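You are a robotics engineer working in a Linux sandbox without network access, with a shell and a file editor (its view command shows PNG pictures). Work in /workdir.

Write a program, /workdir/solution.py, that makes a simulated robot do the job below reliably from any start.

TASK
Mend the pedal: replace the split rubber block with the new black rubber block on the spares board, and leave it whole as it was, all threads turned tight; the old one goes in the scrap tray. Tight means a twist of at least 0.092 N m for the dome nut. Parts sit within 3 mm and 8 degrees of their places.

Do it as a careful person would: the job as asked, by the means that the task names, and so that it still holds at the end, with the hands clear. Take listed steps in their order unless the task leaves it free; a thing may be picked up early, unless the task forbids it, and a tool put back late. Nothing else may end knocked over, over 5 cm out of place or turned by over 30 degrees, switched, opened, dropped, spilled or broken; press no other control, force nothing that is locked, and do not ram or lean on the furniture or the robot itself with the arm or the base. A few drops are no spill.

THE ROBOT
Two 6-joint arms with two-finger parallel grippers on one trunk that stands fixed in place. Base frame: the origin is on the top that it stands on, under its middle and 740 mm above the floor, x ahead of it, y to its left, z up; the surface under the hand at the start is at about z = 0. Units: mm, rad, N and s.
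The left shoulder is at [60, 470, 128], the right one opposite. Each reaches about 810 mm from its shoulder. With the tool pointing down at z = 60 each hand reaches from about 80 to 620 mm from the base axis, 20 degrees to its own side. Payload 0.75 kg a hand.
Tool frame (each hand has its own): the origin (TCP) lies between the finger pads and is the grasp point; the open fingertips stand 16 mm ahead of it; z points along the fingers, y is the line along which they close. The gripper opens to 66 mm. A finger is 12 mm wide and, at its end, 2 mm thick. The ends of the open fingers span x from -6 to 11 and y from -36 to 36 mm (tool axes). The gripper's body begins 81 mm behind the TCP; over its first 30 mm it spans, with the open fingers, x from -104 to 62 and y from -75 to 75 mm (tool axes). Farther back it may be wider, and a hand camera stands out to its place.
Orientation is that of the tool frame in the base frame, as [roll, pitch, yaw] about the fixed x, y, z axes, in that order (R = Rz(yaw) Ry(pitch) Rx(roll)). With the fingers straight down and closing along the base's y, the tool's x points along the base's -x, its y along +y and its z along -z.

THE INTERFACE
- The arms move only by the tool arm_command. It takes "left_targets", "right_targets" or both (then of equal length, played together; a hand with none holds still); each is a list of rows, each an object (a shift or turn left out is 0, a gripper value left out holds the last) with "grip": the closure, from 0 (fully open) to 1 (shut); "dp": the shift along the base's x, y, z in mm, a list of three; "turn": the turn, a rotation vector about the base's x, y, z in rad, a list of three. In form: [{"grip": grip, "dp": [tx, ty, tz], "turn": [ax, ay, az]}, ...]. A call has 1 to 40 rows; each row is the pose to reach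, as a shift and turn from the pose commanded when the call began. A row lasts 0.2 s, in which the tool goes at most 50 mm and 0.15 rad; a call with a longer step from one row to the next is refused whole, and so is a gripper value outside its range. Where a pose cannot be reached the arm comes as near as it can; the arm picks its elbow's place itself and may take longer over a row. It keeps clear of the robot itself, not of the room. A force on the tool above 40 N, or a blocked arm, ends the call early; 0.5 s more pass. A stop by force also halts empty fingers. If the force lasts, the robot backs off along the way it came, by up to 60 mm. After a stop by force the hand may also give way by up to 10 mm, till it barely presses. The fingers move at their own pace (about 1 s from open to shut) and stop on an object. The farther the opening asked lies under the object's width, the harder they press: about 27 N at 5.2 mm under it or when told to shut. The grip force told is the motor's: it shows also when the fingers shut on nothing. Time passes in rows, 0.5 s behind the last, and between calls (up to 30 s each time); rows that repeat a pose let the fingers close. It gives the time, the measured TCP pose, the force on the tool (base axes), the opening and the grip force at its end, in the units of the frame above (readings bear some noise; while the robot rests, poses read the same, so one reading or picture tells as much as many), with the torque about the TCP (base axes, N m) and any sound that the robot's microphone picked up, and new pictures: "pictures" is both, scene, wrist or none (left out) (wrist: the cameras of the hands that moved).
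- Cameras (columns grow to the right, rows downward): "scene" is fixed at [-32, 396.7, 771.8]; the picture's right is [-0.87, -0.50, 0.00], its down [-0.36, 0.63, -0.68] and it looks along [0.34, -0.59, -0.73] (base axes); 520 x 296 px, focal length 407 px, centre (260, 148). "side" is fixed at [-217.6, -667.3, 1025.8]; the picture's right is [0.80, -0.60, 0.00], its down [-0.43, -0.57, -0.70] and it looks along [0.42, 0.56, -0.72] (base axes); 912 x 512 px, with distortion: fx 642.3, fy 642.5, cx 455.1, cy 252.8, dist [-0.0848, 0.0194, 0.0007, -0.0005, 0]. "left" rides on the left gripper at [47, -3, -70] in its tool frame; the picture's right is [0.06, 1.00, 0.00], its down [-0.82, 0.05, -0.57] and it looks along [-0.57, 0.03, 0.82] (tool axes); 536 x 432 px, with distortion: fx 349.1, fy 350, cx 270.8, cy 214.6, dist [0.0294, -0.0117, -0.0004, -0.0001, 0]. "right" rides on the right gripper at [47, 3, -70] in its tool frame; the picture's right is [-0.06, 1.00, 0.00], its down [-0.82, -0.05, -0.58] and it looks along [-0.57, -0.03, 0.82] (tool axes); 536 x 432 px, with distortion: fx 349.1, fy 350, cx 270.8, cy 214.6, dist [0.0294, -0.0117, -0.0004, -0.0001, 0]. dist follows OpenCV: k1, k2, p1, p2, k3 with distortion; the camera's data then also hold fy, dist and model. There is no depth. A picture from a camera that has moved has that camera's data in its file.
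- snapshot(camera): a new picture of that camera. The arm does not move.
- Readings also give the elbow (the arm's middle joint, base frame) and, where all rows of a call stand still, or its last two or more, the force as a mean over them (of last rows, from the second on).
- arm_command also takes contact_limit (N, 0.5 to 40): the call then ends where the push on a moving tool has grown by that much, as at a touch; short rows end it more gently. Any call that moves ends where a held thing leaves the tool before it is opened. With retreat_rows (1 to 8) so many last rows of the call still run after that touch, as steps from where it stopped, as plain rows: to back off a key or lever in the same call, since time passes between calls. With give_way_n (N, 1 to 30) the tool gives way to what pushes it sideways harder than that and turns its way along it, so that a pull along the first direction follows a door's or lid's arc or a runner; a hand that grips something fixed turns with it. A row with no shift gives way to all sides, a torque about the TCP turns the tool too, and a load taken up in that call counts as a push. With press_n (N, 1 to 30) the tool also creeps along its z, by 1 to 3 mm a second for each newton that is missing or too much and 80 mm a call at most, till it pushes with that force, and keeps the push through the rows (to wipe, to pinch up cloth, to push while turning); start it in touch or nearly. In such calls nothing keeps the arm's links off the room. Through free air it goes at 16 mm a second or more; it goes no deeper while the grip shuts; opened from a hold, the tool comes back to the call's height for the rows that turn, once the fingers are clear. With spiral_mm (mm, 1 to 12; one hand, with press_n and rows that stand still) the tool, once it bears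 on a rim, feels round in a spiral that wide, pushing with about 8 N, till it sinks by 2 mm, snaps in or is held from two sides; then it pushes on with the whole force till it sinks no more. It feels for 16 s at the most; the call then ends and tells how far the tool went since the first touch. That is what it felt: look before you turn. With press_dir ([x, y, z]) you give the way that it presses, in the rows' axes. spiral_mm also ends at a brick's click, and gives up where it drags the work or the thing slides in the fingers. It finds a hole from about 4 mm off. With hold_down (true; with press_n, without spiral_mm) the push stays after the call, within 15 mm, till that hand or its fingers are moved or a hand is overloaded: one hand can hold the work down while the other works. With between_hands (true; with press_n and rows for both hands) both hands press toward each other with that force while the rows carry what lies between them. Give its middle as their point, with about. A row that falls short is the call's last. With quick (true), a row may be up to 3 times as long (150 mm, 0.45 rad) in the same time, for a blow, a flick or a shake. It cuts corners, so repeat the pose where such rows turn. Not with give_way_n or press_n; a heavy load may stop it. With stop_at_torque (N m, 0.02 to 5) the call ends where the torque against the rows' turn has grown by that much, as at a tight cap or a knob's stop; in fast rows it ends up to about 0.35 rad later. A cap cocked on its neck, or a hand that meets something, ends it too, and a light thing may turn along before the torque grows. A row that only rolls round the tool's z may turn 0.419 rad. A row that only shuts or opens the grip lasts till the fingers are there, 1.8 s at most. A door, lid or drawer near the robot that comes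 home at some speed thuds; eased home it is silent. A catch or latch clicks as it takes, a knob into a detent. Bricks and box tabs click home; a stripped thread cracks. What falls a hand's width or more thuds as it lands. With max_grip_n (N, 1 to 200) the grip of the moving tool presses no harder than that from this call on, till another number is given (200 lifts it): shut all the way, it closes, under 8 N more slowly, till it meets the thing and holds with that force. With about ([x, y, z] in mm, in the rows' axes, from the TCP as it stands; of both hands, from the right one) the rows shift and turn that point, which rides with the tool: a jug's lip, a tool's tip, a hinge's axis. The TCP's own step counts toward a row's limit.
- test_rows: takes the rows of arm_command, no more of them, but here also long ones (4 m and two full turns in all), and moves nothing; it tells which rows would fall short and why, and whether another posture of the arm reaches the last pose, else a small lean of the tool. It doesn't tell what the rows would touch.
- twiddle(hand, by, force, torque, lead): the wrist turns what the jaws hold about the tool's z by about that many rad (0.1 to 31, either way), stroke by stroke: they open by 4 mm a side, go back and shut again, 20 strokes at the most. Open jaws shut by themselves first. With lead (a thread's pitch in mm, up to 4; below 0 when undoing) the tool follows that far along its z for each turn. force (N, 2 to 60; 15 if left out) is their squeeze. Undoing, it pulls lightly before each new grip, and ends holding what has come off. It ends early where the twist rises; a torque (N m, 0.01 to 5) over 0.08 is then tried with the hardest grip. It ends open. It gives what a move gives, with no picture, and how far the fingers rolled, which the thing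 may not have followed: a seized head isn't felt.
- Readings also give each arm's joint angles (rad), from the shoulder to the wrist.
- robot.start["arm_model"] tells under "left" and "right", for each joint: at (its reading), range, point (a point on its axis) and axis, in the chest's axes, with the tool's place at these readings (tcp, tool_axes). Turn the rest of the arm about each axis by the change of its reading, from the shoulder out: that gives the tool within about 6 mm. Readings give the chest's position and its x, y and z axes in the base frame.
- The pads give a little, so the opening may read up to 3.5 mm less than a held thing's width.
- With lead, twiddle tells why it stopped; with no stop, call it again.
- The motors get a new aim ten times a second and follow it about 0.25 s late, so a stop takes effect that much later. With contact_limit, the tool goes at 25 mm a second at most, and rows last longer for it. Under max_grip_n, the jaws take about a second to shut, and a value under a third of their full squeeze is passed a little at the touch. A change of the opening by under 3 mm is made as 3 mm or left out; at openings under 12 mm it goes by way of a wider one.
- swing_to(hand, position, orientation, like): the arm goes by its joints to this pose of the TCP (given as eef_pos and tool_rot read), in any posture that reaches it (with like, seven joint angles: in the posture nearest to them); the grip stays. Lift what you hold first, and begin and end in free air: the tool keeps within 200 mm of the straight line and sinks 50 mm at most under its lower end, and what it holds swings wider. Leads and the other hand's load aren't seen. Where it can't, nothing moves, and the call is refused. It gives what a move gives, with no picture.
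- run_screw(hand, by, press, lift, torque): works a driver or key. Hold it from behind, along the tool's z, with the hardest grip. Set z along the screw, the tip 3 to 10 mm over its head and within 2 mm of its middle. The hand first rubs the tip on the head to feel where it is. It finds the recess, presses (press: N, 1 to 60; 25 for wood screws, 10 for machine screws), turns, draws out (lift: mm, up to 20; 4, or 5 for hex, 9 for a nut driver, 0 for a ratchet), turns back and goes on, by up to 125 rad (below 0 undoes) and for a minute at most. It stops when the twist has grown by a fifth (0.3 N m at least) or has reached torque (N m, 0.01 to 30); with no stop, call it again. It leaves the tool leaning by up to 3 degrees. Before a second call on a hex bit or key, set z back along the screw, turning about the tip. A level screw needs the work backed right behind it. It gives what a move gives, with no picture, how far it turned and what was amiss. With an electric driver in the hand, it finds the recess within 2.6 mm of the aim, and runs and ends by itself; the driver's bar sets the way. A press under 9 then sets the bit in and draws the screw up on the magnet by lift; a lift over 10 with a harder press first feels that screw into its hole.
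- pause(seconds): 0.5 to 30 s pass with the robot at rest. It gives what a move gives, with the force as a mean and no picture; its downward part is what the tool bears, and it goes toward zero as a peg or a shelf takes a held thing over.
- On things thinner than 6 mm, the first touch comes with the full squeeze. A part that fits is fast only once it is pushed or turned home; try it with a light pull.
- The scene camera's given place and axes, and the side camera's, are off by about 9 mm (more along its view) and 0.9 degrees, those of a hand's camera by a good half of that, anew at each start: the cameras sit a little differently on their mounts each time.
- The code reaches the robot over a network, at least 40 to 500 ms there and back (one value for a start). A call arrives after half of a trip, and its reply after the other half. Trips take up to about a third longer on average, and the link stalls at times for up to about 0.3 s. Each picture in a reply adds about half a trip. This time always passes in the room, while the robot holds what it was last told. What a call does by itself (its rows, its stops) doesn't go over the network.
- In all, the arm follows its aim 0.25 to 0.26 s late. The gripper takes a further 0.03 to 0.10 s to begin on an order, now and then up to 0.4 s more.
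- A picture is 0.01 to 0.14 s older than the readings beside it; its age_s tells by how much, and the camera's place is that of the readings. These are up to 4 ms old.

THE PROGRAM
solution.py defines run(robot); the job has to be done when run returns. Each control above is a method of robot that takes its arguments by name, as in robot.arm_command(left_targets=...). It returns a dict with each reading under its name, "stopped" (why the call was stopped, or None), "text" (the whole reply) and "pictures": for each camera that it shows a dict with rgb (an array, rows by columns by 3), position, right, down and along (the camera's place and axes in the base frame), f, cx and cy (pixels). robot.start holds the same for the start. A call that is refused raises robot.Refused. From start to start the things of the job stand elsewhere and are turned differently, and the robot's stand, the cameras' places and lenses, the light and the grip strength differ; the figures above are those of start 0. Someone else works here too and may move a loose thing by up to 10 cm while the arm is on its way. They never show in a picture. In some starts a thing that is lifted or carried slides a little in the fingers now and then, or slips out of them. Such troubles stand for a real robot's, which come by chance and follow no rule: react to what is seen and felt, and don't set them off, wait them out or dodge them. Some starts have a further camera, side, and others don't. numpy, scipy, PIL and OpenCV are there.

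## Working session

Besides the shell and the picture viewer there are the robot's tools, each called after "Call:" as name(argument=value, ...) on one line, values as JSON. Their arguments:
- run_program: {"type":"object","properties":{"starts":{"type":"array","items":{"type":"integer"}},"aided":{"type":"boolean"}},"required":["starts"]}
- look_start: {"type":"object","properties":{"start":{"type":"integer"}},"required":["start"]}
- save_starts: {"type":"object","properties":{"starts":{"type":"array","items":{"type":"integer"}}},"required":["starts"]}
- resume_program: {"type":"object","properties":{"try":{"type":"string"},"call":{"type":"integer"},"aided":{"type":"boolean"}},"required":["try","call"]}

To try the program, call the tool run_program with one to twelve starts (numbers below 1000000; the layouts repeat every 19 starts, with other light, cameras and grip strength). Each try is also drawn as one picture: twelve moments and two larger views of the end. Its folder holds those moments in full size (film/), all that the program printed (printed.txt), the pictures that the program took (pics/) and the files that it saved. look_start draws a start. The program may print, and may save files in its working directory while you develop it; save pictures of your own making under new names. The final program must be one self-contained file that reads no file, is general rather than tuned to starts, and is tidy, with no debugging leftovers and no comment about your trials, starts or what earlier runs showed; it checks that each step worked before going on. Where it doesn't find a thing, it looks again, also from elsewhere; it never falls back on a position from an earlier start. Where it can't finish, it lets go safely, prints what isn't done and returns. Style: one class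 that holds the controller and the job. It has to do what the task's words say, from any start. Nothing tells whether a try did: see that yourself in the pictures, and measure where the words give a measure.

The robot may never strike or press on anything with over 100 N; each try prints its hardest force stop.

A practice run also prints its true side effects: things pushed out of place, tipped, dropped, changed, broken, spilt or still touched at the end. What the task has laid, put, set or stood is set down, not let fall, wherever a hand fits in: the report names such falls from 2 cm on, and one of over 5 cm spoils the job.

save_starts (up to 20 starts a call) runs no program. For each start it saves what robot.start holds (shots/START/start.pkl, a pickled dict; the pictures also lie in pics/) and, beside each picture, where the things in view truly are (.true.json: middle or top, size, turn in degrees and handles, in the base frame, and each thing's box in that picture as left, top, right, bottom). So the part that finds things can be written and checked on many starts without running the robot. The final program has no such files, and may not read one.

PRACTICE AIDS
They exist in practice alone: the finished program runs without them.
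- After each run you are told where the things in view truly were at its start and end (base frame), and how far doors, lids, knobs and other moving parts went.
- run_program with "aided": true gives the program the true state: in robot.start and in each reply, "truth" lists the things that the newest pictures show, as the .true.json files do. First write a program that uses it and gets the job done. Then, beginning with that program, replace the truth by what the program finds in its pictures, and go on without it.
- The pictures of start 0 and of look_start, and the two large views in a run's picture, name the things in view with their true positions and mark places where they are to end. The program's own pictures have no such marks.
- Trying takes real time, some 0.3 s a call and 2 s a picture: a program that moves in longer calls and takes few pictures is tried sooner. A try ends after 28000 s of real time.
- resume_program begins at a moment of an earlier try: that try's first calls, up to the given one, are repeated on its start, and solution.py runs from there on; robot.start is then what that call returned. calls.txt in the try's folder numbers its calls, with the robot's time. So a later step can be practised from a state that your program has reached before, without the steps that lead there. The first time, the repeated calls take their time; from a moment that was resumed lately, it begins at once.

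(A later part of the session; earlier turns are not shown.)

Call:
run_program(starts=[7001,7002,7003,7004,7005,7006,7007,7008,7009,7010,7011,7012])

```text
start 7001: the program ran to its end; ended at 841 s after 490 calls; force stops 0; side effects: none; picture: runs/065_start7001/film.png
truly, at the start (base frame, mm): pedal holder middle [261.0, 62.0, 67.0], turned -103.0 degrees; black rubber block middle [269.0, 95.0, 88.0], turned -103.0 degrees; black rubber block middle [331.0, 283.0, 33.0], turned -12.0 degrees; pedal end plate middle [261.0, 62.0, 126.0], turned -103.0 degrees; dome nut middle [269.0, 95.0, 132.0], turned -103.0 degrees; dome nut middle [254.0, 29.0, 132.0], turned -103.0 degrees; split rubber block middle [254.0, 29.0, 88.0], turned -103.0 degrees; scrap tray top [226.0, -121.0, 4.0], turned -73.0 degrees; scrap tray middle [226.0, -121.0, 15.0], turned -73.0 degrees; pedal leaflet middle [494.0, 109.0, 133.0], turned -89.0 degrees; spares board middle [208.0, 262.0, 16.0], turned -92.0 degrees; folded orange t-shirt middle [309.0, 507.0, 31.0], turned -89.0 degrees; folded orange t-shirt middle [318.0, 512.0, 10.0], turned -91.0 degrees; folded blue shorts middle [311.0, -410.0, 24.0], turned -89.0 degrees; folded blue shorts middle [317.0, -404.0, 8.0], turned -91.0 degrees
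truly, at the end (base frame, mm): pedal holder middle [261.0, 62.0, 67.0], turned -103.0 degrees; black rubber block middle [268.0, 95.0, 88.0], turned -103.0 degrees; black rubber block middle [253.0, 29.0, 88.0], turned -14.0 degrees; pedal end plate middle [261.0, 62.0, 126.0], turned -103.0 degrees; dome nut middle [268.0, 95.0, 132.0], turned 20.0 degrees; dome nut middle [253.0, 29.0, 132.0], turned 144.0 degrees; split rubber block middle [217.0, -98.0, 37.0], turned -28.0 degrees; scrap tray top [226.0, -121.0, 4.0], turned -73.0 degrees; folded blue shorts middle [311.0, -410.0, 24.0], turned -89.0 degrees; folded orange t-shirt middle [309.0, 507.0, 31.0], turned -89.0 degrees; folded blue shorts middle [317.0, -404.0, 8.0], turned -91.0 degrees; folded orange t-shirt middle [318.0, 512.0, 10.0], turned -91.0 degrees; spares board middle [208.0, 262.0, 16.0], turned -92.0 degrees; blue shorts middle [572.0, 467.0, 34.0], its own corners (two of the hem, then the upper outer ends) [[523.0, 475.0, 1.0], [530.0, 356.0, 1.0], [637.0, 345.0, 4.0], [663.0, 493.0, 3.0]], the middle of its top edge [592.0, 388.0, 1.0], 18% lying open; scrap tray middle [226.0, -121.0, 15.0], turned -73.0 degrees; pedal leaflet middle [494.0, 109.0, 133.0], turned -89.0 degrees
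The second dome nut is tight at about 0.19 N m.
The first dome nut is tight at about 0.18 N m.
The pedal is mended.

start 7002: the program ran to its end; ended at 909 s after 528 calls; force stops 0; side effects: none; picture: runs/065_start7002/film.png
truly, at the start (base frame, mm): pedal holder middle [165.0, 61.0, 67.0], turned -79.0 degrees; black rubber block middle [159.0, 95.0, 88.0], turned -79.0 degrees; black rubber block middle [108.0, 241.0, 12.0], turned 179.0 degrees; pedal end plate middle [165.0, 61.0, 126.0], turned -79.0 degrees; dome nut middle [159.0, 95.0, 132.0], turned -79.0 degrees; dome nut middle [172.0, 28.0, 132.0], turned -79.0 degrees; split rubber block middle [172.0, 28.0, 88.0], turned -79.0 degrees; scrap tray top [229.0, -129.0, 4.0], turned -77.0 degrees; scrap tray middle [229.0, -129.0, 15.0], turned -77.0 degrees; pedal leaflet middle [487.0, 69.0, 133.0], turned -83.0 degrees; spares board middle [232.0, 257.0, 16.0], turned -100.0 degrees; folded orange t-shirt middle [310.0, 507.0, 31.0], turned -89.0 degrees; folded orange t-shirt middle [318.0, 512.0, 10.0], turned -91.0 degrees; blue shorts middle [572.0, 466.0, 34.0], its own corners (two of the hem, then the upper outer ends) [[523.0, 475.0, 1.0], [530.0, 356.0, 1.0], [638.0, 344.0, 4.0], [664.0, 493.0, 3.0]], the middle of its top edge [592.0, 388.0, 1.0], 18% lying open; folded blue shorts middle [311.0, -410.0, 24.0], turned -89.0 degrees
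truly, at the end (base frame, mm): pedal holder middle [165.0, 61.0, 67.0], turned -79.0 degrees; black rubber block middle [159.0, 95.0, 88.0], turned -80.0 degrees; black rubber block middle [172.0, 28.0, 88.0], turned 11.0 degrees; pedal end plate middle [165.0, 60.0, 126.0], turned -79.0 degrees; dome nut middle [159.0, 95.0, 132.0], turned -135.0 degrees; dome nut middle [171.0, 28.0, 132.0], turned -71.0 degrees; split rubber block middle [228.0, -130.0, 37.0], turned -122.0 degrees; scrap tray top [229.0, -129.0, 4.0], turned -77.0 degrees; folded blue shorts middle [311.0, -410.0, 24.0], turned -89.0 degrees; folded orange t-shirt middle [310.0, 507.0, 31.0], turned -89.0 degrees; folded blue shorts middle [317.0, -404.0, 8.0], turned -91.0 degrees; folded orange t-shirt middle [318.0, 512.0, 10.0], turned -91.0 degrees; spares board middle [232.0, 257.0, 16.0], turned -100.0 degrees; blue shorts middle [572.0, 466.0, 34.0], its own corners (two of the hem, then the upper outer ends) [[523.0, 475.0, 1.0], [530.0, 356.0, 1.0], [638.0, 344.0, 4.0], [664.0, 493.0, 3.0]], the middle of its top edge [592.0, 388.0, 1.0], 18% lying open; scrap tray middle [229.0, -129.0, 15.0], turned -77.0 degrees; orange t-shirt middle [584.0, -305.0, 35.0], its own corners (two of the hem, then the upper outer ends) [[503.0, -300.0, 2.0], [579.0, -282.0, 1.0], [600.0, -403.0, 1.0], [523.0, -232.0, 3.0]], the middle of its top edge [676.0, -357.0, 2.0], 17% lying open
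The second dome nut is tight at about 0.18 N m.
The first dome nut is tight at about 0.18 N m.
The pedal is mended.

start 7003: the program ran to its end; ended at 2037 s after 1157 calls; force stops 0; side effects: none; picture: runs/065_start7003/film.png
truly, at the start (base frame, mm): pedal holder middle [131.0, 74.0, 67.0], turned -76.0 degrees; black rubber block middle [122.0, 107.0, 88.0], turned -76.0 degrees; black rubber block middle [224.0, 114.0, 12.0], turned -12.0 degrees; pedal end plate middle [131.0, 74.0, 126.0], turned -76.0 degrees; dome nut middle [122.0, 107.0, 132.0], turned -76.0 degrees; dome nut middle [139.0, 41.0, 132.0], turned -76.0 degrees; split rubber block middle [139.0, 41.0, 88.0], turned -76.0 degrees; scrap tray top [219.0, -108.0, 4.0], turned -76.0 degrees; spares board middle [246.0, 258.0, 16.0], turned -91.0 degrees; pedal leaflet middle [475.0, 98.0, 133.0], turned -94.0 degrees; folded blue shorts middle [311.0, -410.0, 24.0], turned -89.0 degrees; folded blue shorts middle [317.0, -404.0, 8.0], turned -91.0 degrees; folded orange t-shirt middle [310.0, 507.0, 31.0], turned -89.0 degrees; folded orange t-shirt middle [318.0, 512.0, 10.0], turned -91.0 degrees; blue shorts middle [572.0, 466.0, 34.0], its own corners (two of the hem, then the upper outer ends) [[523.0, 475.0, 1.0], [530.0, 356.0, 1.0], [638.0, 344.0, 4.0], [664.0, 493.0, 3.0]], the middle of its top edge [592.0, 388.0, 1.0], 18% lying open; orange t-shirt middle [584.0, -305.0, 35.0], its own corners (two of the hem, then the upper outer ends) [[503.0, -300.0, 2.0], [579.0, -282.0, 1.0], [600.0, -403.0, 1.0], [523.0, -232.0, 3.0]], the middle of its top edge [676.0, -357.0, 2.0], 17% lying open
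truly, at the end (base frame, mm): pedal holder middle [131.0, 74.0, 67.0], turned -76.0 degrees; black rubber block middle [122.0, 107.0, 88.0], turned -76.0 degrees; black rubber block middle [139.0, 42.0, 88.0], turned 103.0 degrees; pedal end plate middle [131.0, 74.0, 126.0], turned -76.0 degrees; dome nut middle [122.0, 107.0, 132.0], turned -129.0 degrees; dome nut middle [139.0, 41.0, 132.0], turned 64.0 degrees; split rubber block middle [220.0, -112.0, 37.0], turned -122.0 degrees; scrap tray top [219.0, -108.0, 4.0], turned -76.0 degrees; folded blue shorts middle [311.0, -410.0, 24.0], turned -89.0 degrees; folded orange t-shirt middle [310.0, 507.0, 31.0], turned -89.0 degrees; folded blue shorts middle [317.0, -404.0, 8.0], turned -91.0 degrees; folded orange t-shirt middle [318.0, 512.0, 10.0], turned -91.0 degrees; spares board middle [246.0, 258.0, 16.0], turned -91.0 degrees; blue shorts middle [572.0, 466.0, 34.0], its own corners (two of the hem, then the upper outer ends) [[523.0, 475.0, 1.0], [530.0, 356.0, 1.0], [638.0, 344.0, 4.0], [664.0, 493.0, 3.0]], the middle of its top edge [592.0, 388.0, 1.0], 18% lying open; orange t-shirt middle [584.0, -305.0, 35.0], its own corners (two of the hem, then the upper outer ends) [[503.0, -300.0, 2.0], [579.0, -282.0, 1.0], [600.0, -403.0, 1.0], [523.0, -232.0, 3.0]], the middle of its top edge [676.0, -357.0, 2.0], 17% lying open; pedal leaflet middle [475.0, 98.0, 133.0], turned -94.0 degrees
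Trouble: there is no way to take the new block to its place.
Trouble: there is no way to take the new block to its place.
Trouble: the left hand has no free way.
Trouble: there is no way to take the new block to its place.
The second dome nut is tight at about 0.17 N m.
The first dome nut is tight at about 0.23 N m.
The pedal is mended.

start 7004: the program ran to its end; ended at 1016 s after 600 calls; force stops 0; side effects: none; picture: runs/065_start7004/film.png
truly, at the start (base frame, mm): pedal holder middle [334.0, 29.0, 67.0], turned -84.0 degrees; black rubber block middle [330.0, 63.0, 88.0], turned -84.0 degrees; black rubber block middle [213.0, -25.0, 33.0], turned -57.0 degrees; pedal end plate middle [334.0, 29.0, 126.0], turned -84.0 degrees; dome nut middle [330.0, 63.0, 132.0], turned -84.0 degrees; dome nut middle [338.0, -5.0, 132.0], turned -84.0 degrees; split rubber block middle [338.0, -5.0, 88.0], turned -84.0 degrees; scrap tray top [267.0, -164.0, 4.0], turned -108.0 degrees; scrap tray middle [267.0, -164.0, 15.0], turned -108.0 degrees; spares board middle [271.0, 228.0, 16.0], turned -91.0 degrees; pedal leaflet middle [538.0, 46.0, 133.0], turned -92.0 degrees; folded blue shorts middle [361.0, -460.0, 24.0], turned -89.0 degrees; folded blue shorts middle [367.0, -454.0, 8.0], turned -91.0 degrees; orange t-shirt middle [634.0, -355.0, 35.0], its own corners (two of the hem, then the upper outer ends) [[553.0, -350.0, 2.0], [629.0, -332.0, 1.0], [650.0, -453.0, 1.0], [573.0, -282.0, 3.0]], the middle of its top edge [726.0, -407.0, 2.0], 17% lying open
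truly, at the end (base frame, mm): pedal holder middle [334.0, 29.0, 67.0], turned -84.0 degrees; black rubber block middle [331.0, 63.0, 88.0], turned -84.0 degrees; black rubber block middle [338.0, -5.0, 88.0], turned 96.0 degrees; pedal end plate middle [335.0, 28.0, 126.0], turned -85.0 degrees; dome nut middle [331.0, 63.0, 132.0], turned 9.0 degrees; dome nut middle [338.0, -5.0, 132.0], turned -117.0 degrees; split rubber block middle [267.0, -163.0, 37.0], turned 27.0 degrees; scrap tray top [267.0, -164.0, 4.0], turned -108.0 degrees; folded orange t-shirt middle [359.0, 457.0, 31.0], turned -89.0 degrees; folded blue shorts middle [361.0, -460.0, 24.0], turned -89.0 degrees; folded blue shorts middle [367.0, -454.0, 8.0], turned -91.0 degrees; folded orange t-shirt middle [368.0, 462.0, 10.0], turned -91.0 degrees; spares board middle [271.0, 228.0, 16.0], turned -91.0 degrees; scrap tray middle [267.0, -164.0, 15.0], turned -108.0 degrees; blue shorts middle [622.0, 417.0, 34.0], its own corners (two of the hem, then the upper outer ends) [[573.0, 425.0, 1.0], [580.0, 306.0, 1.0], [687.0, 295.0, 4.0], [713.0, 443.0, 3.0]], the middle of its top edge [642.0, 338.0, 1.0], 18% lying open; orange t-shirt middle [634.0, -355.0, 35.0], its own corners (two of the hem, then the upper outer ends) [[553.0, -350.0, 2.0], [629.0, -332.0, 1.0], [650.0, -453.0, 1.0], [573.0, -282.0, 3.0]], the middle of its top edge [726.0, -407.0, 2.0], 17% lying open
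Trouble: the second dome nut rode up instead of taking its thread.
The second dome nut is tight at about 0.26 N m.
The first dome nut is tight at about 0.21 N m.
The pedal is mended.

start 7005: the program ran to its end; ended at 1006 s after 576 calls; force stops 0; side effects: none; picture: runs/065_start7005/film.png
truly, at the start (base frame, mm): pedal holder middle [315.0, 21.0, 67.0], turned -84.0 degrees; black rubber block middle [312.0, 55.0, 88.0], turned -84.0 degrees; black rubber block middle [218.0, 219.0, 45.0], turned 158.0 degrees; pedal end plate middle [315.0, 21.0, 126.0], turned -84.0 degrees; dome nut middle [312.0, 55.0, 132.0], turned -84.0 degrees; dome nut middle [318.0, -12.0, 132.0], turned -84.0 degrees; split rubber block middle [318.0, -12.0, 88.0], turned -84.0 degrees; scrap tray top [267.0, -178.0, 4.0], turned -108.0 degrees; spares board middle [267.0, 214.0, 16.0], turned -88.0 degrees; scrap tray middle [267.0, -178.0, 15.0], turned -108.0 degrees; pedal leaflet middle [544.0, 11.0, 133.0], turned -104.0 degrees; folded orange t-shirt middle [359.0, 457.0, 31.0], turned -89.0 degrees
truly, at the end (base frame, mm): pedal holder middle [315.0, 21.0, 67.0], turned -84.0 degrees; black rubber block middle [312.0, 55.0, 88.0], turned -84.0 degrees; black rubber block middle [318.0, -12.0, 88.0], turned -85.0 degrees; pedal end plate middle [315.0, 21.0, 126.0], turned -85.0 degrees; dome nut middle [312.0, 55.0, 132.0], turned 138.0 degrees; dome nut middle [318.0, -12.0, 132.0], turned -7.0 degrees; split rubber block middle [266.0, -179.0, 37.0], turned -153.0 degrees; scrap tray top [267.0, -178.0, 4.0], turned -108.0 degrees; folded blue shorts middle [361.0, -460.0, 24.0], turned -89.0 degrees; folded orange t-shirt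 middle [359.0, 457.0, 31.0], turned -89.0 degrees; folded blue shorts middle [367.0, -454.0, 8.0], turned -91.0 degrees; folded orange t-shirt middle [368.0, 462.0, 10.0], turned -91.0 degrees; spares board middle [267.0, 214.0, 16.0], turned -88.0 degrees; scrap tray middle [267.0, -178.0, 15.0], turned -108.0 degrees; blue shorts middle [622.0, 417.0, 34.0], its own corners (two of the hem, then the upper outer ends) [[573.0, 425.0, 1.0], [580.0, 306.0, 1.0], [687.0, 295.0, 4.0], [713.0, 443.0, 3.0]], the middle of its top edge [642.0, 338.0, 1.0], 18% lying open; orange t-shirt middle [634.0, -355.0, 35.0], its own corners (two of the hem, then the upper outer ends) [[553.0, -350.0, 2.0], [629.0, -332.0, 1.0], [650.0, -453.0, 1.0], [573.0, -282.0, 3.0]], the middle of its top edge [726.0, -407.0, 2.0], 17% lying open
The second dome nut is tight at about 0.16 N m.
Trouble: the first dome nut rode up instead of taking its thread.
The first dome nut is tight at about 0.20 N m.
The pedal is mended.

start 7006: the program ran to its end; ended at 991 s after 537 calls; force stops 0; side effects: none; picture: runs/065_start7006/film.png
truly, at the start (base frame, mm): pedal holder middle [277.0, 15.0, 67.0], turned -101.0 degrees; black rubber block middle [283.0, 48.0, 88.0], turned -101.0 degrees; black rubber block middle [300.0, 136.0, 45.0], turned -29.0 degrees; pedal end plate middle [277.0, 15.0, 126.0], turned -101.0 degrees; dome nut middle [283.0, 48.0, 132.0], turned -101.0 degrees; dome nut middle [270.0, -19.0, 132.0], turned -101.0 degrees; split rubber block middle [270.0, -19.0, 88.0], turned -101.0 degrees; scrap tray top [261.0, -185.0, 4.0], turned -94.0 degrees; scrap tray middle [261.0, -185.0, 15.0], turned -94.0 degrees; spares board middle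 [282.0, 213.0, 16.0], turned -97.0 degrees; pedal leaflet middle [549.0, 46.0, 133.0], turned -101.0 degrees
truly, at the end (base frame, mm): pedal holder middle [277.0, 14.0, 67.0], turned -101.0 degrees; black rubber block middle [284.0, 47.0, 88.0], turned -101.0 degrees; black rubber block middle [270.0, -19.0, 88.0], turned -11.0 degrees; pedal end plate middle [276.0, 14.0, 126.0], turned -102.0 degrees; dome nut middle [283.0, 48.0, 132.0], turned -98.0 degrees; dome nut middle [270.0, -19.0, 132.0], turned 23.0 degrees; split rubber block middle [261.0, -186.0, 37.0], turned -139.0 degrees; scrap tray top [261.0, -185.0, 4.0], turned -94.0 degrees; folded blue shorts middle [361.0, -460.0, 24.0], turned -89.0 degrees; folded orange t-shirt middle [359.0, 457.0, 31.0], turned -89.0 degrees; folded blue shorts middle [367.0, -454.0, 8.0], turned -91.0 degrees; folded orange t-shirt middle [368.0, 462.0, 10.0], turned -91.0 degrees; spares board middle [282.0, 213.0, 16.0], turned -97.0 degrees; scrap tray middle [261.0, -185.0, 15.0], turned -94.0 degrees; orange t-shirt middle [634.0, -355.0, 35.0], its own corners (two of the hem, then the upper outer ends) [[553.0, -350.0, 2.0], [629.0, -332.0, 1.0], [650.0, -453.0, 1.0], [573.0, -282.0, 3.0]], the middle of its top edge [726.0, -407.0, 2.0], 17% lying open; blue shorts middle [622.0, 417.0, 34.0], its own corners (two of the hem, then the upper outer ends) [[573.0, 425.0, 1.0], [580.0, 306.0, 1.0], [687.0, 295.0, 4.0], [713.0, 443.0, 3.0]], the middle of its top edge [642.0, 338.0, 1.0], 18% lying open
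The second dome nut is tight at about 0.17 N m.
The first dome nut is tight at about 0.19 N m.
The pedal is mended.

start 7007: the program ran to its end; ended at 964 s after 484 calls; force stops 0; side effects: none; picture: runs/065_start7007/film.png
truly, at the start (base frame, mm): pedal holder middle [282.0, -81.0, 67.0], turned -101.0 degrees; black rubber block middle [289.0, -47.0, 88.0], turned -101.0 degrees; black rubber block middle [299.0, 65.0, 45.0], turned -24.0 degrees; pedal end plate middle [282.0, -81.0, 126.0], turned -101.0 degrees; dome nut middle [289.0, -47.0, 132.0], turned -101.0 degrees; dome nut middle [276.0, -114.0, 132.0], turned -101.0 degrees; split rubber block middle [276.0, -114.0, 88.0], turned -101.0 degrees; scrap tray top [258.0, -265.0, 4.0], turned -84.0 degrees; spares board middle [268.0, 117.0, 16.0], turned -75.0 degrees; scrap tray middle [258.0, -265.0, 15.0], turned -84.0 degrees; pedal leaflet middle [526.0, -61.0, 133.0], turned -91.0 degrees; folded orange t-shirt middle [360.0, 357.0, 31.0], turned -89.0 degrees; folded orange t-shirt middle [368.0, 362.0, 10.0], turned -91.0 degrees; folded blue shorts middle [361.0, -560.0, 24.0], turned -89.0 degrees; folded blue shorts middle [367.0, -554.0, 8.0], turned -91.0 degrees
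truly, at the end (base frame, mm): pedal holder middle [282.0, -81.0, 67.0], turned -101.0 degrees; black rubber block middle [289.0, -47.0, 88.0], turned -101.0 degrees; black rubber block middle [275.0, -114.0, 88.0], turned -11.0 degrees; pedal end plate middle [283.0, -80.0, 126.0], turned -101.0 degrees; dome nut middle [289.0, -47.0, 132.0], turned 5.0 degrees; dome nut middle [276.0, -114.0, 132.0], turned -97.0 degrees; split rubber block middle [256.0, -268.0, 37.0], turned -130.0 degrees; scrap tray top [258.0, -265.0, 4.0], turned -84.0 degrees; folded orange t-shirt middle [360.0, 357.0, 31.0], turned -89.0 degrees; folded orange t-shirt middle [368.0, 362.0, 10.0], turned -91.0 degrees; folded blue shorts middle [361.0, -560.0, 24.0], turned -89.0 degrees; scrap tray middle [258.0, -265.0, 15.0], turned -84.0 degrees; folded blue shorts middle [367.0, -554.0, 8.0], turned -91.0 degrees; spares board middle [268.0, 117.0, 16.0], turned -75.0 degrees; blue shorts middle [622.0, 316.0, 34.0], its own corners (two of the hem, then the upper outer ends) [[573.0, 325.0, 1.0], [580.0, 206.0, 1.0], [688.0, 194.0, 4.0], [714.0, 343.0, 3.0]], the middle of its top edge [642.0, 238.0, 1.0], 18% lying open; orange t-shirt middle [634.0, -455.0, 35.0], its own corners (two of the hem, then the upper outer ends) [[553.0, -450.0, 2.0], [629.0, -432.0, 1.0], [650.0, -553.0, 1.0], [573.0, -382.0, 3.0]], the middle of its top edge [726.0, -507.0, 2.0], 17% lying open
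The second dome nut is tight at about 0.23 N m.
The first dome nut is tight at about 0.17 N m.
The pedal is mended.

start 7008: the program ran to its end; ended at 972 s after 535 calls; force stops 0; side effects: none; picture: runs/065_start7008/film.png
truly, at the start (base frame, mm): pedal holder middle [139.0, 115.0, 67.0], turned -120.0 degrees; black rubber block middle [157.0, 144.0, 88.0], turned -120.0 degrees; black rubber block middle [322.0, 344.0, 33.0], turned -40.0 degrees; pedal end plate middle [139.0, 115.0, 126.0], turned -120.0 degrees; dome nut middle [157.0, 144.0, 132.0], turned -120.0 degrees; dome nut middle [122.0, 85.0, 132.0], turned -120.0 degrees; split rubber block middle [122.0, 85.0, 88.0], turned -120.0 degrees; scrap tray top [196.0, -78.0, 4.0], turned -78.0 degrees; folded blue shorts middle [311.0, -360.0, 24.0], turned -89.0 degrees; spares board middle [220.0, 308.0, 16.0], turned -90.0 degrees; folded blue shorts middle [317.0, -354.0, 8.0], turned -91.0 degrees; pedal leaflet middle [479.0, 105.0, 133.0], turned -84.0 degrees; folded orange t-shirt middle [310.0, 557.0, 31.0], turned -89.0 degrees; folded orange t-shirt middle [318.0, 562.0, 10.0], turned -91.0 degrees
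truly, at the end (base frame, mm): pedal holder middle [140.0, 115.0, 67.0], turned -120.0 degrees; black rubber block middle [157.0, 144.0, 88.0], turned -120.0 degrees; black rubber block middle [123.0, 85.0, 88.0], turned 149.0 degrees; pedal end plate middle [140.0, 115.0, 126.0], turned -120.0 degrees; dome nut middle [157.0, 144.0, 132.0], turned 47.0 degrees; dome nut middle [122.0, 85.0, 132.0], turned 125.0 degrees; split rubber block middle [197.0, -75.0, 37.0], turned 102.0 degrees; scrap tray top [196.0, -78.0, 4.0], turned -78.0 degrees; folded blue shorts middle [311.0, -360.0, 24.0], turned -89.0 degrees; folded blue shorts middle [317.0, -354.0, 8.0], turned -91.0 degrees; folded orange t-shirt middle [310.0, 557.0, 31.0], turned -89.0 degrees; spares board middle [220.0, 308.0, 16.0], turned -90.0 degrees; folded orange t-shirt middle [318.0, 562.0, 10.0], turned -91.0 degrees; blue shorts middle [572.0, 516.0, 34.0], its own corners (two of the hem, then the upper outer ends) [[523.0, 525.0, 1.0], [530.0, 406.0, 1.0], [638.0, 394.0, 4.0], [664.0, 543.0, 3.0]], the middle of its top edge [592.0, 438.0, 1.0], 18% lying open; pedal leaflet middle [479.0, 105.0, 133.0], turned -84.0 degrees; orange t-shirt middle [584.0, -255.0, 35.0], its own corners (two of the hem, then the upper outer ends) [[503.0, -250.0, 2.0], [579.0, -232.0, 1.0], [600.0, -353.0, 1.0], [523.0, -182.0, 3.0]], the middle of its top edge [676.0, -307.0, 2.0], 17% lying open
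The second dome nut is tight at about 0.17 N m.
The first dome nut is tight at about 0.20 N m.
The pedal is mended.

start 7009: the program ran to its end; ended at 925 s after 532 calls; force stops 0; side effects: none; picture: runs/065_start7009/film.png
truly, at the start (base frame, mm): pedal holder middle [348.0, 9.0, 67.0], turned -79.0 degrees; black rubber block middle [342.0, 42.0, 88.0], turned -79.0 degrees; black rubber block middle [282.0, 145.0, 45.0], turned 86.0 degrees; pedal end plate middle [348.0, 9.0, 126.0], turned -79.0 degrees; dome nut middle [342.0, 42.0, 132.0], turned -79.0 degrees; dome nut middle [354.0, -24.0, 132.0], turned -79.0 degrees; split rubber block middle [354.0, -24.0, 88.0], turned -79.0 degrees; scrap tray top [263.0, -171.0, 4.0], turned -104.0 degrees; scrap tray middle [263.0, -171.0, 15.0], turned -104.0 degrees; spares board middle [282.0, 221.0, 16.0], turned -97.0 degrees; pedal leaflet middle [554.0, -3.0, 133.0], turned -91.0 degrees; folded blue shorts middle [361.0, -460.0, 24.0], turned -89.0 degrees; folded orange t-shirt middle [360.0, 457.0, 31.0], turned -89.0 degrees; folded blue shorts middle [367.0, -454.0, 8.0], turned -91.0 degrees
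truly, at the end (base frame, mm): pedal holder middle [348.0, 9.0, 67.0], turned -80.0 degrees; black rubber block middle [342.0, 42.0, 88.0], turned -80.0 degrees; black rubber block middle [354.0, -25.0, 88.0], turned -79.0 degrees; pedal end plate middle [347.0, 9.0, 126.0], turned -80.0 degrees; dome nut middle [342.0, 42.0, 132.0], turned 99.0 degrees; dome nut middle [354.0, -25.0, 132.0], turned 83.0 degrees; split rubber block middle [262.0, -170.0, 37.0], turned 31.0 degrees; scrap tray top [263.0, -171.0, 4.0], turned -104.0 degrees; folded blue shorts middle [361.0, -460.0, 24.0], turned -89.0 degrees; folded orange t-shirt middle [360.0, 457.0, 31.0], turned -89.0 degrees; folded blue shorts middle [367.0, -454.0, 8.0], turned -91.0 degrees; folded orange t-shirt middle [368.0, 462.0, 10.0], turned -91.0 degrees; spares board middle [282.0, 221.0, 16.0], turned -97.0 degrees; scrap tray middle [263.0, -171.0, 15.0], turned -104.0 degrees; blue shorts middle [622.0, 416.0, 34.0], its own corners (two of the hem, then the upper outer ends) [[573.0, 425.0, 1.0], [580.0, 306.0, 1.0], [688.0, 294.0, 4.0], [714.0, 443.0, 3.0]], the middle of its top edge [642.0, 338.0, 1.0], 18% lying open; orange t-shirt middle [634.0, -355.0, 35.0], its own corners (two of the hem, then the upper outer ends) [[553.0, -350.0, 2.0], [629.0, -332.0, 1.0], [650.0, -453.0, 1.0], [573.0, -282.0, 3.0]], the middle of its top edge [726.0, -407.0, 2.0], 17% lying open
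The second dome nut is tight at about 0.25 N m.
Trouble: the first dome nut is not where it was.
The first dome nut is tight at about 0.17 N m.
The pedal is mended.

start 7010: the program ran to its end; ended at 992 s after 499 calls; force stops 0; side effects: none; picture: runs/065_start7010/film.png
truly, at the start (base frame, mm): pedal holder middle [360.0, 34.0, 67.0], turned -87.0 degrees; black rubber block middle [358.0, 68.0, 88.0], turned -87.0 degrees; black rubber block middle [315.0, 190.0, 45.0], turned -128.0 degrees; pedal end plate middle [360.0, 34.0, 126.0], turned -87.0 degrees; dome nut middle [358.0, 68.0, 132.0], turned -87.0 degrees; dome nut middle [362.0, 0.0, 132.0], turned -87.0 degrees; split rubber block middle [362.0, 0.0, 88.0], turned -87.0 degrees; scrap tray top [245.0, -137.0, 4.0], turned -92.0 degrees; scrap tray middle [245.0, -137.0, 15.0], turned -92.0 degrees; spares board middle [268.0, 223.0, 16.0], turned -84.0 degrees; pedal leaflet middle [542.0, 20.0, 133.0], turned -89.0 degrees; folded orange t-shirt middle [360.0, 457.0, 31.0], turned -89.0 degrees; folded orange t-shirt middle [368.0, 462.0, 10.0], turned -91.0 degrees; folded blue shorts middle [361.0, -460.0, 24.0], turned -89.0 degrees; folded blue shorts middle [367.0, -454.0, 8.0], turned -91.0 degrees
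truly, at the end (base frame, mm): pedal holder middle [360.0, 34.0, 67.0], turned -87.0 degrees; black rubber block middle [358.0, 68.0, 88.0], turned -87.0 degrees; black rubber block middle [361.0, 0.0, 88.0], turned 93.0 degrees; pedal end plate middle [360.0, 33.0, 126.0], turned -88.0 degrees; dome nut middle [358.0, 68.0, 132.0], turned -85.0 degrees; dome nut middle [362.0, 0.0, 132.0], turned -142.0 degrees; split rubber block middle [243.0, -138.0, 37.0], turned 44.0 degrees; scrap tray top [244.0, -137.0, 4.0], turned -92.0 degrees; folded blue shorts middle [361.0, -460.0, 24.0], turned -89.0 degrees; folded orange t-shirt middle [360.0, 457.0, 31.0], turned -89.0 degrees; folded blue shorts middle [367.0, -454.0, 8.0], turned -91.0 degrees; folded orange t-shirt middle [368.0, 462.0, 10.0], turned -91.0 degrees; spares board middle [268.0, 223.0, 16.0], turned -84.0 degrees; scrap tray middle [244.0, -137.0, 15.0], turned -92.0 degrees; orange t-shirt middle [634.0, -355.0, 35.0], its own corners (two of the hem, then the upper outer ends) [[553.0, -350.0, 2.0], [629.0, -332.0, 1.0], [650.0, -453.0, 1.0], [573.0, -282.0, 3.0]], the middle of its top edge [726.0, -407.0, 2.0], 17% lying open; blue shorts middle [622.0, 416.0, 34.0], its own corners (two of the hem, then the upper outer ends) [[573.0, 425.0, 1.0], [580.0, 306.0, 1.0], [688.0, 294.0, 4.0], [714.0, 443.0, 3.0]], the middle of its top edge [642.0, 338.0, 1.0], 18% lying open
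The second dome nut is tight at about 0.19 N m.
The first dome nut is tight at about 0.16 N m.
The pedal is mended.

start 7011: the program ran to its end; ended at 1024 s after 584 calls; force stops 0; side effects: none; picture: runs/065_start7011/film.png
truly, at the start (base frame, mm): pedal holder middle [328.0, 15.0, 67.0], turned -75.0 degrees; black rubber block middle [319.0, 48.0, 88.0], turned -75.0 degrees; black rubber block middle [365.0, 123.0, 33.0], turned -129.0 degrees; pedal end plate middle [328.0, 15.0, 126.0], turned -75.0 degrees; dome nut middle [319.0, 48.0, 132.0], turned -75.0 degrees; dome nut middle [337.0, -18.0, 132.0], turned -75.0 degrees; split rubber block middle [337.0, -18.0, 88.0], turned -75.0 degrees; scrap tray top [281.0, -192.0, 4.0], turned -92.0 degrees; scrap tray middle [281.0, -192.0, 15.0], turned -92.0 degrees; spares board middle [252.0, 207.0, 16.0], turned -88.0 degrees; pedal leaflet middle [537.0, -6.0, 133.0], turned -87.0 degrees; folded blue shorts middle [361.0, -460.0, 24.0], turned -89.0 degrees; folded orange t-shirt middle [360.0, 457.0, 31.0], turned -89.0 degrees
truly, at the end (base frame, mm): pedal holder middle [328.0, 15.0, 67.0], turned -75.0 degrees; black rubber block middle [319.0, 48.0, 88.0], turned -75.0 degrees; black rubber block middle [338.0, -18.0, 88.0], turned -75.0 degrees; pedal end plate middle [329.0, 15.0, 126.0], turned -75.0 degrees; dome nut middle [319.0, 48.0, 132.0], turned 12.0 degrees; dome nut middle [337.0, -18.0, 132.0], turned 118.0 degrees; split rubber block middle [280.0, -193.0, 37.0], turned 44.0 degrees; scrap tray top [281.0, -191.0, 4.0], turned -92.0 degrees; folded blue shorts middle [361.0, -460.0, 24.0], turned -89.0 degrees; folded orange t-shirt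 middle [360.0, 457.0, 31.0], turned -89.0 degrees; folded blue shorts middle [367.0, -454.0, 8.0], turned -91.0 degrees; spares board middle [252.0, 207.0, 16.0], turned -88.0 degrees; scrap tray middle [281.0, -191.0, 15.0], turned -92.0 degrees; blue shorts middle [622.0, 416.0, 34.0], its own corners (two of the hem, then the upper outer ends) [[573.0, 425.0, 1.0], [580.0, 306.0, 1.0], [688.0, 294.0, 4.0], [714.0, 443.0, 3.0]], the middle of its top edge [642.0, 338.0, 1.0], 18% lying open; orange t-shirt middle [634.0, -355.0, 35.0], its own corners (two of the hem, then the upper outer ends) [[553.0, -350.0, 2.0], [629.0, -332.0, 1.0], [650.0, -453.0, 1.0], [573.0, -282.0, 3.0]], the middle of its top edge [726.0, -407.0, 2.0], 17% lying open
The second dome nut is tight at about 0.22 N m.
Trouble: the first dome nut rode up instead of taking its thread.
The first dome nut is tight at about 0.26 N m.
The pedal is mended.

start 7012: the program ran to its end; ended at 917 s after 514 calls; force stops 0; side effects: none; picture: runs/065_start7012/film.png
truly, at the start (base frame, mm): pedal holder middle [182.0, 14.0, 67.0], turned -64.0 degrees; black rubber block middle [167.0, 45.0, 88.0], turned -64.0 degrees; black rubber block middle [385.0, 148.0, 33.0], turned -15.0 degrees; pedal end plate middle [182.0, 14.0, 126.0], turned -64.0 degrees; dome nut middle [167.0, 45.0, 132.0], turned -64.0 degrees; dome nut middle [197.0, -16.0, 132.0], turned -64.0 degrees; split rubber block middle [197.0, -16.0, 88.0], turned -64.0 degrees; scrap tray top [272.0, -174.0, 4.0], turned -100.0 degrees; scrap tray middle [272.0, -174.0, 15.0], turned -100.0 degrees; spares board middle [277.0, 220.0, 16.0], turned -85.0 degrees; pedal leaflet middle [534.0,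 38.0, 133.0], turned -93.0 degrees; folded orange t-shirt middle [360.0, 457.0, 31.0], turned -89.0 degrees; folded orange t-shirt middle [368.0, 462.0, 10.0], turned -91.0 degrees; folded blue shorts middle [361.0, -460.0, 24.0], turned -89.0 degrees
truly, at the end (base frame, mm): pedal holder middle [182.0, 14.0, 67.0], turned -64.0 degrees; black rubber block middle [167.0, 45.0, 88.0], turned -64.0 degrees; black rubber block middle [198.0, -16.0, 88.0], turned 27.0 degrees; pedal end plate middle [182.0, 14.0, 126.0], turned -64.0 degrees; dome nut middle [167.0, 45.0, 132.0], turned -75.0 degrees; dome nut middle [197.0, -16.0, 132.0], turned 180.0 degrees; split rubber block middle [271.0, -174.0, 37.0], turned -145.0 degrees; scrap tray top [273.0, -174.0, 4.0], turned -100.0 degrees; folded orange t-shirt middle [360.0, 457.0, 31.0], turned -89.0 degrees; folded blue shorts middle [361.0, -460.0, 24.0], turned -89.0 degrees; folded blue shorts middle [367.0, -454.0, 8.0], turned -91.0 degrees; folded orange t-shirt middle [368.0, 462.0, 10.0], turned -91.0 degrees; spares board middle [277.0, 220.0, 16.0], turned -85.0 degrees; scrap tray middle [273.0, -174.0, 15.0], turned -100.0 degrees; blue shorts middle [622.0, 416.0, 34.0], its own corners (two of the hem, then the upper outer ends) [[573.0, 425.0, 1.0], [580.0, 306.0, 1.0], [688.0, 294.0, 4.0], [714.0, 443.0, 3.0]], the middle of its top edge [642.0, 338.0, 1.0], 18% lying open; orange t-shirt middle [634.0, -355.0, 35.0], its own corners (two of the hem, then the upper outer ends) [[553.0, -350.0, 2.0], [629.0, -332.0, 1.0], [650.0, -453.0, 1.0], [573.0, -282.0, 3.0]], the middle of its top edge [726.0, -407.0, 2.0], 17% lying open
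The second dome nut is tight at about 0.19 N m.
The first dome nut is tight at about 0.19 N m.
The pedal is mended.
```

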